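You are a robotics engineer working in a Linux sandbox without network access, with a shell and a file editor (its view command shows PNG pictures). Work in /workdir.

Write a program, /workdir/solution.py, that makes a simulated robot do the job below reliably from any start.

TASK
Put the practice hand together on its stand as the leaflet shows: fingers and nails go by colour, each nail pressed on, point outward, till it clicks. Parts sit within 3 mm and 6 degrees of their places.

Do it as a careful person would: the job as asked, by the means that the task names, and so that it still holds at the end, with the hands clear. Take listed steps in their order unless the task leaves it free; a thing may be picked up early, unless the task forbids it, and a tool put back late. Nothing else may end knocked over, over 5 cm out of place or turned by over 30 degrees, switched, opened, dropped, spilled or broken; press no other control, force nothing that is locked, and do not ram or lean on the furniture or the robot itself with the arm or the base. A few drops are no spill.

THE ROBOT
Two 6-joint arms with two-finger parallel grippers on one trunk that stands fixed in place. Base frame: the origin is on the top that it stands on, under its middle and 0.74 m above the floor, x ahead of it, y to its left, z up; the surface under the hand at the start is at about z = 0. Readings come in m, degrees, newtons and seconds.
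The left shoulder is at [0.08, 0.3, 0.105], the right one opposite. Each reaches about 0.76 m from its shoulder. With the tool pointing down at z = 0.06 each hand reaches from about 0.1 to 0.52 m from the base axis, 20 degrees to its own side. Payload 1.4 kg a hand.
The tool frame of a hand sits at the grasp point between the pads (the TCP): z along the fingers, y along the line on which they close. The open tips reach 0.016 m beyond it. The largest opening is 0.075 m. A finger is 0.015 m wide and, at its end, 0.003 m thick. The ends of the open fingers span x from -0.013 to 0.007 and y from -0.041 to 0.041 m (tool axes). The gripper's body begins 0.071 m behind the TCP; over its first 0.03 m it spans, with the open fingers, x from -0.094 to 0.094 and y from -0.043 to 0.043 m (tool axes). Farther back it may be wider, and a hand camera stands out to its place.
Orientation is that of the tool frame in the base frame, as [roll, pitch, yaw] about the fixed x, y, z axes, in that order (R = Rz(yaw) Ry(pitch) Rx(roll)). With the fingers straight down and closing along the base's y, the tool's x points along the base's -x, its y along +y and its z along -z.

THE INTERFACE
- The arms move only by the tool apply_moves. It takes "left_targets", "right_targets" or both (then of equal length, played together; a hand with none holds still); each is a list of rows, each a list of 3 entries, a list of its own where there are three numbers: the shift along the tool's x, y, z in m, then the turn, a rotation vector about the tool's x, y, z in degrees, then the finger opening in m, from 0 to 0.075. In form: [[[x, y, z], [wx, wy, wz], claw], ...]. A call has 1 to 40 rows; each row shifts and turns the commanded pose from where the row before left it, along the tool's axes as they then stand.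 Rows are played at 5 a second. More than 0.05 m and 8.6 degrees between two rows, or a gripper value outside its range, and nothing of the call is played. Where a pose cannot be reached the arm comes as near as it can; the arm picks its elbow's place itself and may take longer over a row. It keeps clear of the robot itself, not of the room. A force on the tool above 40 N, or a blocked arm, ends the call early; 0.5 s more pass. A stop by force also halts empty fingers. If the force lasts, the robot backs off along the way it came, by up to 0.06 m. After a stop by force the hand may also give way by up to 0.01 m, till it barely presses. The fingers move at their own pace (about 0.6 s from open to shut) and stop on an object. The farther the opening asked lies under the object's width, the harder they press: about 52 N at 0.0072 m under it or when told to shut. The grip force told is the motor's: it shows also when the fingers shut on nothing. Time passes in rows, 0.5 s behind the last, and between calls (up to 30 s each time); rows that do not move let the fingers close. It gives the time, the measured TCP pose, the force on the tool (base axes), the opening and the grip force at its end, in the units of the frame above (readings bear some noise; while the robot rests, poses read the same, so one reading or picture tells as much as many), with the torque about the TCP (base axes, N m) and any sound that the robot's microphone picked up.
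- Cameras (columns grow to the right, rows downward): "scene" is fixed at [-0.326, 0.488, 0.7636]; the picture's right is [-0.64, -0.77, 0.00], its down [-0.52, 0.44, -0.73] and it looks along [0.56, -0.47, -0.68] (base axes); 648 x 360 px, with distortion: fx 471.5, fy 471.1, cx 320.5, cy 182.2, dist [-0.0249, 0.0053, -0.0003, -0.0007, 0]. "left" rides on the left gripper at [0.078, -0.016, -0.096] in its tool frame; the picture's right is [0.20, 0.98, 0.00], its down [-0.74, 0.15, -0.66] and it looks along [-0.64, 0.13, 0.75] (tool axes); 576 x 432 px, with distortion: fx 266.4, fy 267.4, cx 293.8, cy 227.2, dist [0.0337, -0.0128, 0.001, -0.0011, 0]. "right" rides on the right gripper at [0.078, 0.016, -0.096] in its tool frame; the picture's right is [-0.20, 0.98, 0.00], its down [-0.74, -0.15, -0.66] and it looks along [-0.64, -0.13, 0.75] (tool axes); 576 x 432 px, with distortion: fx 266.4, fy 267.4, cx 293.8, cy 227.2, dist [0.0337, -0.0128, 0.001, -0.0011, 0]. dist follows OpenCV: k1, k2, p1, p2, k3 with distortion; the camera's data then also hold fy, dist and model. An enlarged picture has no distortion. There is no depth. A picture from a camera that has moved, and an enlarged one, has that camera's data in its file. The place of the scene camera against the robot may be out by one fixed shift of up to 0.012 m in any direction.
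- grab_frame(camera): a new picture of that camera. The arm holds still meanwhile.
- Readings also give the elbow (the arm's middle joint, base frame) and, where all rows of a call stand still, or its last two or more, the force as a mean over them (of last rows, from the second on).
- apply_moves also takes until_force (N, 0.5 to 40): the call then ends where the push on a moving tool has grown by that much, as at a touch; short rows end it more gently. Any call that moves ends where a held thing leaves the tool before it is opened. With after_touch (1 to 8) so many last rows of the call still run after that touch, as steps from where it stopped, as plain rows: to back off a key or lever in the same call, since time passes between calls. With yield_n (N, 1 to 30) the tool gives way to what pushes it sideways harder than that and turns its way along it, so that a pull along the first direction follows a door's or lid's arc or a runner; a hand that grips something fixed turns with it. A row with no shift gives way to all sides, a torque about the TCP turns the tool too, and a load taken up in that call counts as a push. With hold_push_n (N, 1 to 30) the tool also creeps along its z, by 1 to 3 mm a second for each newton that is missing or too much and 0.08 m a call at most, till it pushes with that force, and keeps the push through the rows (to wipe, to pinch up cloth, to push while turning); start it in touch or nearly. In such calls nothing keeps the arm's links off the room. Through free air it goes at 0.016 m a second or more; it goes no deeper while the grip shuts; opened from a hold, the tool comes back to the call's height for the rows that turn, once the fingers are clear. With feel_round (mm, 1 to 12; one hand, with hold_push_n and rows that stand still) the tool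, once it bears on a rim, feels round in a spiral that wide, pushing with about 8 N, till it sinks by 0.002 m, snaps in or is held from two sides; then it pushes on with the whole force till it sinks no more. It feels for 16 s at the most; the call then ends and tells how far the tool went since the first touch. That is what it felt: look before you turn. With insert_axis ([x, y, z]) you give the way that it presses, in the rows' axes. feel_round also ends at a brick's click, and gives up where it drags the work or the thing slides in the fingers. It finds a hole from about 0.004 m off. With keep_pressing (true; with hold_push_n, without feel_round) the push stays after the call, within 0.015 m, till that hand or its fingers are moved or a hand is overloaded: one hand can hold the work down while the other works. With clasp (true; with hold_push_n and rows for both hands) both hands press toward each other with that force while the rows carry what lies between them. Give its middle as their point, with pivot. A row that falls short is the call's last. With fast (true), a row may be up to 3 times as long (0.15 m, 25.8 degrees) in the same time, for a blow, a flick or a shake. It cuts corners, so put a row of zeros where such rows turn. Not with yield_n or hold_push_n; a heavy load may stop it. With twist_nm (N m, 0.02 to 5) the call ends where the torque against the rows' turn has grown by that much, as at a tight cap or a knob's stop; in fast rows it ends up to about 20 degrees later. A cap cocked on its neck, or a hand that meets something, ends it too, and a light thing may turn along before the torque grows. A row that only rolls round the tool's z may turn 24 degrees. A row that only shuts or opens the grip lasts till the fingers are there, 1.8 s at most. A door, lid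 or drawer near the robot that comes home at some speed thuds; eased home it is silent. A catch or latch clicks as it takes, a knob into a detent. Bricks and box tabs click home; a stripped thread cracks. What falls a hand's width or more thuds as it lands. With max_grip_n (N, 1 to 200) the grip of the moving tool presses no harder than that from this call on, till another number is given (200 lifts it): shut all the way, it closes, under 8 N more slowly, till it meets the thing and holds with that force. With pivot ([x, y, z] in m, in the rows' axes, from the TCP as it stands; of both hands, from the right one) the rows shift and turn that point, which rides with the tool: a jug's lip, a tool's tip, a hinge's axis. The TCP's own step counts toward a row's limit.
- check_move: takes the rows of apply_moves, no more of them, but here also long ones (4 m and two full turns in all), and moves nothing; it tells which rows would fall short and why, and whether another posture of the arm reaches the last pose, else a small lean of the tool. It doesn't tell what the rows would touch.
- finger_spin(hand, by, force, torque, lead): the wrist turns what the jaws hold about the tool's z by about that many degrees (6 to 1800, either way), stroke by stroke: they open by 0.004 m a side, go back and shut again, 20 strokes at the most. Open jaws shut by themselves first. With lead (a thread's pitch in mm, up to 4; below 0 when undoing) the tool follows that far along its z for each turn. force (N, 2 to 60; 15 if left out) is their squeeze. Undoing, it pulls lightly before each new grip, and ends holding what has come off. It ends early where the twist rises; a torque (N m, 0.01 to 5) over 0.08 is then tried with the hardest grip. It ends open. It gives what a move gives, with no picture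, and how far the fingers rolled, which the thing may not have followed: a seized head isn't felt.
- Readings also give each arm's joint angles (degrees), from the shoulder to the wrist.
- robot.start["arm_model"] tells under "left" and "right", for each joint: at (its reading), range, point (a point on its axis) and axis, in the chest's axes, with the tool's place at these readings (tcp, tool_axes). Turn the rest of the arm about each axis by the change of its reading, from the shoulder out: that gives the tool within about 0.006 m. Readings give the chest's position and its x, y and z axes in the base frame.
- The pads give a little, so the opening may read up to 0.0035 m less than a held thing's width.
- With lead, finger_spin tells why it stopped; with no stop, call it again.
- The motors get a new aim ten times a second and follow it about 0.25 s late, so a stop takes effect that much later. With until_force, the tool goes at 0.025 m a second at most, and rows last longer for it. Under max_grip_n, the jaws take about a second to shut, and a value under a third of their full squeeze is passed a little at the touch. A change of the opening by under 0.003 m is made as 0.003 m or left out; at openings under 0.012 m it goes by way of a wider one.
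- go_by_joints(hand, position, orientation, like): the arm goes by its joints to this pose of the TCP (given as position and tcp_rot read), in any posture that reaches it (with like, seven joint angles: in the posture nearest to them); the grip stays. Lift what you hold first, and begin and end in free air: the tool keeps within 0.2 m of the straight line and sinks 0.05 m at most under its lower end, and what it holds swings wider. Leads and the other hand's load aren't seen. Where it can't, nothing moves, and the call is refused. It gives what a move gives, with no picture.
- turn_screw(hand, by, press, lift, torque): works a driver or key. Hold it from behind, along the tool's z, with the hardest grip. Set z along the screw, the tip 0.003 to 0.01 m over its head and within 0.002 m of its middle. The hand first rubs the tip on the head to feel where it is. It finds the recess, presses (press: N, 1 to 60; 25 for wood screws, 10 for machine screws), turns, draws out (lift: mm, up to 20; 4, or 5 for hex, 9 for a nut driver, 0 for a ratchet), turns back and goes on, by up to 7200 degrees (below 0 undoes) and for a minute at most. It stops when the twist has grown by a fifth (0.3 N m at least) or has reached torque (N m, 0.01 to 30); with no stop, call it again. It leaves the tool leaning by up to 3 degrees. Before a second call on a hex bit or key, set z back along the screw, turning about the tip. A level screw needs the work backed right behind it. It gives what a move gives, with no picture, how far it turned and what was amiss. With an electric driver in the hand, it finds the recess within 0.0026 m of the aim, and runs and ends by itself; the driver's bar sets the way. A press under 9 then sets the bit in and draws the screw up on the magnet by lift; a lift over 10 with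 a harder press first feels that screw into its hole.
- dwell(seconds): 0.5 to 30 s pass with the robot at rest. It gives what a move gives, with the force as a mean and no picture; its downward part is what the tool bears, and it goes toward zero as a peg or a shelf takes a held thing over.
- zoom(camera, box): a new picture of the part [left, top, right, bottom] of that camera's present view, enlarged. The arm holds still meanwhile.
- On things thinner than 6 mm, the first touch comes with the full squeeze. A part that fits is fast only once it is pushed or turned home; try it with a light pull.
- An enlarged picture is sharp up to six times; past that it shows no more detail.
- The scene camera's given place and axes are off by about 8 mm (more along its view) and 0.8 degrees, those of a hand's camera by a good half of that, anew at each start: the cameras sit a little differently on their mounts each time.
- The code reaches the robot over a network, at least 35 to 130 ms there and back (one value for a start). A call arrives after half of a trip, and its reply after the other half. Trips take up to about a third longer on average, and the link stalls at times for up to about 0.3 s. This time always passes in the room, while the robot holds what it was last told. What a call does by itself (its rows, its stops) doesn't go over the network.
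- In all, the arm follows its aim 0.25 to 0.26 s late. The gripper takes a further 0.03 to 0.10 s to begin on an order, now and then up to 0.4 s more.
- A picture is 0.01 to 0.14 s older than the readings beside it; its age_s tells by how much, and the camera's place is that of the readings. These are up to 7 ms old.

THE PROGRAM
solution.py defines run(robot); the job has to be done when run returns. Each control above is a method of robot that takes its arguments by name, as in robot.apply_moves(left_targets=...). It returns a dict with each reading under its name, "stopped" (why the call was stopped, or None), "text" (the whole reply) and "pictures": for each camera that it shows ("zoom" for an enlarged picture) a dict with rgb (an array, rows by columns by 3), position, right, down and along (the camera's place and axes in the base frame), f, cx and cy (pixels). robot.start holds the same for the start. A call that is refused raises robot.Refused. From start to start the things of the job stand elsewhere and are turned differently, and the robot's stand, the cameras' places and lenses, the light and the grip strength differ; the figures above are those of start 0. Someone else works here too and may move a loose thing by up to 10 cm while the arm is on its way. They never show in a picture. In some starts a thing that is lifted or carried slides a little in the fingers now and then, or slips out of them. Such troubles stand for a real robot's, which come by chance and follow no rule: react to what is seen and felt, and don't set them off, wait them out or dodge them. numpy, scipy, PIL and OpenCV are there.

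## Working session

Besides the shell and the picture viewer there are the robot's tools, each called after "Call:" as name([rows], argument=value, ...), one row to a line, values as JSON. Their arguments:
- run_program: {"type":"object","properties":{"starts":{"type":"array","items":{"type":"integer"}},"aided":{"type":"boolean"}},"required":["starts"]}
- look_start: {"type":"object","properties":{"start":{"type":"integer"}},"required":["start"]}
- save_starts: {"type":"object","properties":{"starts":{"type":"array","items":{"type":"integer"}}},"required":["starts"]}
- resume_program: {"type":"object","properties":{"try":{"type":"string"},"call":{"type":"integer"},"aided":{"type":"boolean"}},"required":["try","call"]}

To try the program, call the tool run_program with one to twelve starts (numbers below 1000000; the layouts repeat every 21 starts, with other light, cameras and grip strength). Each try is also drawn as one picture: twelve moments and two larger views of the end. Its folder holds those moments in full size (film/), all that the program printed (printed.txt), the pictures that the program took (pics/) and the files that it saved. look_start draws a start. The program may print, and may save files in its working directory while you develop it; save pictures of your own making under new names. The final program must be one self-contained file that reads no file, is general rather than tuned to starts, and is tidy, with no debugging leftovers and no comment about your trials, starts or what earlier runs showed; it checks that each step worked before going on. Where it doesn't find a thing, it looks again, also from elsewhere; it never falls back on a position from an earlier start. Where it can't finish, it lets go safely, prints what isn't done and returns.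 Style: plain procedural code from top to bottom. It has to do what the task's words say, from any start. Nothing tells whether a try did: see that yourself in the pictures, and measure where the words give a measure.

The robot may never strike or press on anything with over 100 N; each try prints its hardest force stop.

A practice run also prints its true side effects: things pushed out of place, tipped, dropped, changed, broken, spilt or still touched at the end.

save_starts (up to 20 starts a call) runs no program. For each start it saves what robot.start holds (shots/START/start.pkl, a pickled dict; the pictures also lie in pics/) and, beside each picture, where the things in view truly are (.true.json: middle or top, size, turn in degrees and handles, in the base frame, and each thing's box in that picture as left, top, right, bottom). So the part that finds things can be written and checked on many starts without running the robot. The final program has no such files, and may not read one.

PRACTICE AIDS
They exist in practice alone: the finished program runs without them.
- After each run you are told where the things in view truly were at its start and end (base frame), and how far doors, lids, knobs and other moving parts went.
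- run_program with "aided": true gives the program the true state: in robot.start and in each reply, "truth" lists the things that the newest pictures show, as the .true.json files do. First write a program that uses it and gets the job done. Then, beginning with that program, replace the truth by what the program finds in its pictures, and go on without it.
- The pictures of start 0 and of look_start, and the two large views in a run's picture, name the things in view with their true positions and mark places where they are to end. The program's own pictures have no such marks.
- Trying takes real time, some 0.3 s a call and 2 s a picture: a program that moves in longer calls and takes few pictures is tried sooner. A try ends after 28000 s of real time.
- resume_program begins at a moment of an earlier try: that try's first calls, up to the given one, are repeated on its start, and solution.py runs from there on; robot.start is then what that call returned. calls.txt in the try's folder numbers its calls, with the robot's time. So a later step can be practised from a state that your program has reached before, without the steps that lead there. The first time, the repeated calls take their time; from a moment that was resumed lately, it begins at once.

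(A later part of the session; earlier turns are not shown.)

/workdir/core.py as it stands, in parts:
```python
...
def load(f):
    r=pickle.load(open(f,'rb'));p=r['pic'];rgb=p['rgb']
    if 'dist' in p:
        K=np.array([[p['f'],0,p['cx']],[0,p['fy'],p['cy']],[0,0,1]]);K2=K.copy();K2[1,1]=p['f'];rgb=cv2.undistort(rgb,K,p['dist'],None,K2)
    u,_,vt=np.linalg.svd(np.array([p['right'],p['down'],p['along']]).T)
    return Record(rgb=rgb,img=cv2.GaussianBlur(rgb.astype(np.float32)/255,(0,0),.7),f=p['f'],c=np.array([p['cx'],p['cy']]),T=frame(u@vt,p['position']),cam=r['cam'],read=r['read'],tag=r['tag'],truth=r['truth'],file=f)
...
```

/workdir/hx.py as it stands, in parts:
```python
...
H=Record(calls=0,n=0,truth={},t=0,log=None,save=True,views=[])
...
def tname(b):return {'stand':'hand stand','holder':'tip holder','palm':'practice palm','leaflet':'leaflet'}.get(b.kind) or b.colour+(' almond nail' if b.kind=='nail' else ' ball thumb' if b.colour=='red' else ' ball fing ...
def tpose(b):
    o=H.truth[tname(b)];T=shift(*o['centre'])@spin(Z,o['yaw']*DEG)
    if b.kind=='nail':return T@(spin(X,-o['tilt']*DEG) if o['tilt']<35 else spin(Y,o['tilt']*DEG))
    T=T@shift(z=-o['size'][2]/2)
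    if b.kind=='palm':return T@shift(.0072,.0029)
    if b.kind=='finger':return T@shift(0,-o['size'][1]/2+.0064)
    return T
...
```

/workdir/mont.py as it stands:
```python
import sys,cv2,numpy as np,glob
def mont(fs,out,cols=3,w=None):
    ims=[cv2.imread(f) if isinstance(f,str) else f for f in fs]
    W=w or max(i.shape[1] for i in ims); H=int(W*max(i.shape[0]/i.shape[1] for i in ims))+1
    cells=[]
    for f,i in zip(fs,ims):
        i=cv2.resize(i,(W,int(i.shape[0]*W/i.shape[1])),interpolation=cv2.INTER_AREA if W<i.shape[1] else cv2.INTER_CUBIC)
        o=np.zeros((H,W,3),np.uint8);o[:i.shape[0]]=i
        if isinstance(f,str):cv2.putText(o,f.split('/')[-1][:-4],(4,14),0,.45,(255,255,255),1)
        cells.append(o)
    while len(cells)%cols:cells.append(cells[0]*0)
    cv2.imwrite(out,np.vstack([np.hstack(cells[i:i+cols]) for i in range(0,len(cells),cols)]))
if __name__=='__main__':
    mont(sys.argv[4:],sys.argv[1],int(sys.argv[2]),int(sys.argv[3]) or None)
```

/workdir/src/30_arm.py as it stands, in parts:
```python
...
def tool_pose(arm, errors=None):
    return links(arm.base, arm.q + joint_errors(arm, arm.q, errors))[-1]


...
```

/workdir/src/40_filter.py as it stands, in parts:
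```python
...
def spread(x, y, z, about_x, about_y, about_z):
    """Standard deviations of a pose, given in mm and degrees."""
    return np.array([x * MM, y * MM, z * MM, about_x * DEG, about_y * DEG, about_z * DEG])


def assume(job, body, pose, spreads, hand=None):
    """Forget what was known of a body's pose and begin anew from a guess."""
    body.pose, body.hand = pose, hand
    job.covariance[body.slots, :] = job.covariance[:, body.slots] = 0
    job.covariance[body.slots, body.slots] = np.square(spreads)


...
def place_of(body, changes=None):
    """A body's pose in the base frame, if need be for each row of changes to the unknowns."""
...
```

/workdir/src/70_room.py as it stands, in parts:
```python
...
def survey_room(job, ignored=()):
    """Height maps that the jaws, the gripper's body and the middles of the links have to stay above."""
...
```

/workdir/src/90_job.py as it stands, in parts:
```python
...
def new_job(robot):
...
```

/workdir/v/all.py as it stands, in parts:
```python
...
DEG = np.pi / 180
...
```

```bash
cd /workdir && cat > off.py <<'EOF'
"offline jobs built from the saved starts and their truth"
from hx import *
import json,hx
def all_truth(lay):
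    T={}
    for f in sorted(glob.glob('/workdir/shots/*/pics/000_*.true.json')):
        if int(f.split('/')[3])%21==lay:
            for o in json.load(open(f))['things']:T[o['name']]=o
    extra='/workdir/v/truth%d.json'%lay
    if os.path.exists(extra):
        for o in json.load(open(extra)):T.setdefault(o['name'],o)
    return T
def offline(s,parked=True):
    job=new_job(Record(start=pickle.load(open(f'/workdir/shots/{s}/start.pkl','rb'))));H.truth=all_truth(s%21)
    for b in job.bodies:
        if b.shape is not None and b.kind!='trunk':
            if tname(b) in H.truth:assume(job,b,tpose(b),spread(1,1,1,1,1,1))
            else:print(s,'missing',b.name)
    if parked:
        for a in job.arms:a.q=a.aim=LOOKOUT+(np.sign(a.base[Y])*15*DEG,0,0,0,0,0)
    return job
EOF
python3 -c "
from off import *
for s in range(21): job=offline(s)
job=offline(0,False);a=job.arms[0]
print(a.q/DEG);print(tool_pose(a));print(place_of(a.camera));print(a.camera.nominal)
a.q=LOOKOUT;print(tool_pose(a));print(place_of(a.camera))
print(job.leaflet.pose)
t=time.time();room=survey_room(job);print(time.time()-t)
im=np.dstack([np.clip(room.heights/.05,0,1)]*3)*255
cv2.imwrite('v/a.png',im[::-1,::-1].astype(np.uint8))
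"
grep -n "LOOKOUT\|FLANGE" src/*.py | head
```

```text
13 missing tip holder
17 missing tip holder
[-0.48 25.29 75.67 79.64  0.31 -0.48]
[[-1.   -0.   -0.01  0.4 ]
 [-0.    1.   -0.01  0.3 ]
 [ 0.01 -0.01 -1.    0.11]
 [ 0.    0.    0.    1.  ]]
[[-0.2   0.75  0.63  0.32]
 [ 0.98  0.16  0.13  0.28]
 [-0.    0.64 -0.76  0.21]
 [ 0.    0.    0.    1.  ]]
[[ 0.2  -0.74 -0.64  0.08]
 [ 0.98  0.15  0.13 -0.02]
 [ 0.   -0.66  0.75 -0.1 ]
 [ 0.    0.    0.    1.  ]]
[[-0.77  0.    0.64  0.33]
 [ 0.    1.    0.    0.3 ]
 [-0.64  0.   -0.77  0.33]
 [ 0.    0.    0.    1.  ]]
[[-0.16  0.14  0.98  0.21]
 [ 0.98  0.15  0.13  0.28]
 [-0.13  0.98 -0.16  0.35]
 [ 0.    0.    0.    1.  ]]
[[ 0.07  1.    0.    0.63]
 [-1.    0.07  0.    0.22]
 [ 0.    0.    1.    0.  ]
 [ 0.    0.    0.    1.  ]]
0.029703378677368164
src/30_arm.py:8:FLANGE = spin(Y, np.pi / 2) @ shift(0.044, 0, 0.1663)
src/30_arm.py:12:LOOKOUT = np.array([0, -10, 70, 80, 0, 0]) * DEG
src/30_arm.py:32:    return shoulder, elbow, wrist, neck, neck @ spin(X, q[5]) @ FLANGE
src/30_arm.py:37:    neck = tool @ inverse(FLANGE)
src/70_room.py:122:    stops += drawn_in * (LOOKOUT - stops) + random.normal(0, 12 * DEG, (count, 6)) * random.uniform(0, 1.5, (count, 1))
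src/70_room.py:150:    rest = LOOKOUT + (np.sign(arm.base[Y]) * 15 * DEG, 0, 0, 0, 0, 0)
```

View /workdir/start0/pics/000_right.png

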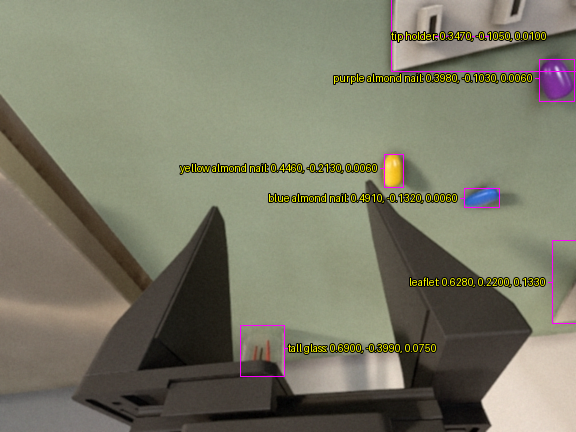

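```bash
cd /workdir && python3 -c "
from off import *
job=offline(0,False);a=job.arms[0]
m=job.robot.start['arm_model']['left']
for k in m:print(k,m[k])
for q in ([0,-10,70,80,0,0],[0,-10,100,80,0,0],[0,-25,105,80,0,0],[0,-25,125,80,0,0],[0,0,110,80,0,0],[0,10,90,80,0,0],[0,-10,70,80,0,110],[0,-10,70,80,60,110],[0,-10,70,80,-60,110],[0,-20,130,83,0,0]):
    a.q=np.array(q)*DEG;T=tool_pose(a);C=place_of(a.camera);print(q,'tcp',T[:3,3],'z',T[:3,2],'cam',C[:3,3],'along',C[:3,2],'up',-C[:3,1])
"; ls runs/011_start0 | head -50; ls runs
```

```text
at [0.45, 25.34, 0.0, 75.58, 79.7, 89.66, 0.45]
range [[-148.0, 173.0], [-88.0, 118.0], [0.0, 0.0], [2.0, 175.0], [-88.0, 88.0], [2.0, 178.0], [-118.0, 118.0]]
point [[0.06, 0.3, -0.0409], [0.08, 0.2998, 0.0], [0.08, 0.2998, 0.0], [0.193, 0.2989, 0.2386], [0.4449, 0.2969, 0.2511], [0.4836, 0.2966, 0.1767], [0.4437, 0.2968, 0.1418]]
axis [[0.0, 0.0, -1.0], [0.0079, 1.0, 0.0], [0.0, 0.0, 0.0], [0.0079, 1.0, 0.0], [0.0079, 1.0, 0.0], [0.9999, -0.0079, -0.0108], [0.0108, 0.0058, 0.9999]]
slides [False, False, False, False, False, False, False]
tcp [0.3983, 0.296, 0.0113]
tool_axes [[-0.9999, 0.0001, 0.0108], [0.0, 1.0, -0.0058], [-0.0108, -0.0058, -0.9999]]
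[0, -10, 70, 80, 0, 0] tcp [0.33 0.3  0.33] z [ 0.64  0.   -0.77] cam [0.21 0.28 0.35] along [ 0.98  0.13 -0.16] up [-0.14 -0.15 -0.98]
[0, -10, 100, 80, 0, 0] tcp [0.28 0.3  0.18] z [ 0.18  0.   -0.98] cam [0.18 0.28 0.26] along [ 0.77  0.13 -0.63] up [-0.61 -0.15 -0.78]
[0, -25, 105, 80, 0, 0] tcp [0.24 0.3  0.2 ] z [ 0.35  0.   -0.94] cam [0.13 0.28 0.27] along [ 0.87  0.13 -0.48] up [-0.46 -0.15 -0.87]
[0, -25, 125, 80, 0, 0] tcp [0.17 0.3  0.12] z [ 0.01  0.   -1.  ] cam [0.1  0.28 0.21] along [ 0.65  0.13 -0.74] up [-0.73 -0.15 -0.67]
[0, 0, 110, 80, 0, 0] tcp [0.24 0.3  0.11] z [-0.16  0.   -0.99] cam [0.18 0.28 0.22] along [ 0.51  0.13 -0.85] up [-0.84 -0.15 -0.53]
[0, 10, 90, 80, 0, 0] tcp [0.33 0.3  0.14] z [ 0.  0. -1.] cam [0.25 0.28 0.23] along [ 0.64  0.13 -0.75] up [-0.74 -0.15 -0.66]
[0, -10, 70, 80, 0, 110] tcp [0.38 0.34 0.36] z [ 0.64 -0.   -0.77] cam [0.33 0.42 0.45] along [ 0.41 -0.65 -0.64] up [ 0.5   0.75 -0.43]
[0, -10, 70, 80, 60, 110] tcp [0.35 0.18 0.4 ] z [ 0.32 -0.87 -0.38] cam [0.37 0.3  0.39] along [-0.19 -0.98  0.08] up [ 0.71 -0.19 -0.68]
[0, -10, 70, 80, -60, 110] tcp [0.3  0.46 0.46] z [ 0.32  0.87 -0.38] cam [0.24 0.42 0.55] along [ 0.53  0.33 -0.78] up [-0.12  0.94  0.31]
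[0, -20, 130, 83, 0, 0] tcp [0.14 0.3  0.1 ] z [-0.21  0.   -0.98] cam [0.09 0.28 0.21] along [ 0.47  0.13 -0.87] up [-0.86 -0.15 -0.49]
calls.txt
film
film.png
pics
printed.txt
rec_001.pkl
rec_001_scene0.png
rec_002.pkl
rec_002_tile.png
rec_003.pkl
rec_003_tile.png
rec_004.pkl
rec_004_tile.png
rec_005.pkl
rec_005_tile.png
rec_006.pkl
rec_006_tile.png
rec_007.pkl
rec_007_tile.png
rec_008.pkl
rec_008_tile.png
rec_009.pkl
rec_009_tile.png
rec_010.pkl
rec_010_tile.png
rec_011.pkl
rec_011_tips.png
rec_012.pkl
rec_012_tips.png
rec_013.pkl
rec_013_tips.png
rec_014.pkl
rec_014_tips.png
rec_015.pkl
rec_015_survey.png
rec_016.pkl
rec_016_survey.png
rec_017.pkl
rec_017_survey.png
rec_018.pkl
rec_018_survey.png
rec_019.pkl
rec_019_survey.png
rec_020.pkl
rec_020_survey.png
rec_021.pkl
rec_021_survey.png
rec_022.pkl
rec_022_survey.png
rec_023.pkl
002_start1
004_start1
005_start0
006_start0
007_start0
008_start0
009_start20
009_start41
011_start0
011_start108
011_start13
011_start2
011_start20
011_start4
011_start416
011_start9
012_start1
012_start18
012_start20
013_start1
014_start18
014_start20
015_start0
016_start10
017_start10
017_start19
018_start19
019_start19
020_start19
021_start19
022_start19
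023_start19
024_start19
```

```bash
cd /workdir && python3 mont.py v/a.png 5 380 $(ls runs/011_start0/rec_*survey.png | head -20); cat runs/011_start0/calls.txt | sed -n 1,40p | cut -c1-150; python3 -c "
import pickle,glob,numpy as np
np.set_printoptions(precision=2,suppress=True,linewidth=200)
for f in sorted(glob.glob('runs/011_start0/rec_*.pkl'))[13:34]:
    d=pickle.load(open(f,'rb'))
    if f.endswith('014.pkl'):print(type(d),d.keys())
    r=d.get('reply',d)
    print(f[-7:],r.get('left_joint angles'),r.get('right_joint angles'),{k:(np.array(p['position']),np.array(p['along'])) for k,p in r.get('pictures',{}).items()})
"
```

```text
1 0.0 s grab_frame
2 2.2 s apply_moves
3 4.4 s apply_moves
4 4.4 s zoom
5 4.5 s zoom
6 4.5 s zoom
7 4.6 s zoom
8 4.7 s zoom
9 4.7 s zoom
10 4.8 s zoom
11 4.8 s zoom
12 4.9 s zoom
13 7.1 s apply_moves
14 8.6 s apply_moves
15 8.7 s zoom
16 10.4 s apply_moves
17 10.5 s zoom
18 12.2 s apply_moves
19 12.3 s zoom
20 14.1 s apply_moves
21 14.1 s zoom
22 15.7 s apply_moves
23 15.7 s grab_frame
24 18.3 s apply_moves
25 18.3 s grab_frame
26 20.7 s apply_moves
27 20.8 s grab_frame
28 23.3 s apply_moves
29 23.4 s grab_frame
30 27.5 s apply_moves
31 27.6 s grab_frame
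32 30.8 s apply_moves
33 30.8 s grab_frame
34 33.0 s apply_moves
35 33.0 s grab_frame
36 35.2 s apply_moves
37 35.2 s grab_frame
38 38.4 s apply_moves
39 38.4 s grab_frame
40 41.0 s apply_moves
<class 'dict'> dict_keys(['pic', 'cam', 'box', 'tag', 'read', 'truth', 'cmd'])
014.pkl None None {}
015.pkl None None {}
016.pkl None None {}
017.pkl None None {}
018.pkl None None {}
019.pkl None None {}
020.pkl None None {}
021.pkl None None {}
022.pkl None None {}
023.pkl None None {}
024.pkl None None {}
025.pkl None None {}
026.pkl None None {}
027.pkl None None {}
028.pkl None None {}
029.pkl None None {}
030.pkl None None {}
031.pkl None None {}
032.pkl None None {}
033.pkl None None {}
034.pkl None None {}
```

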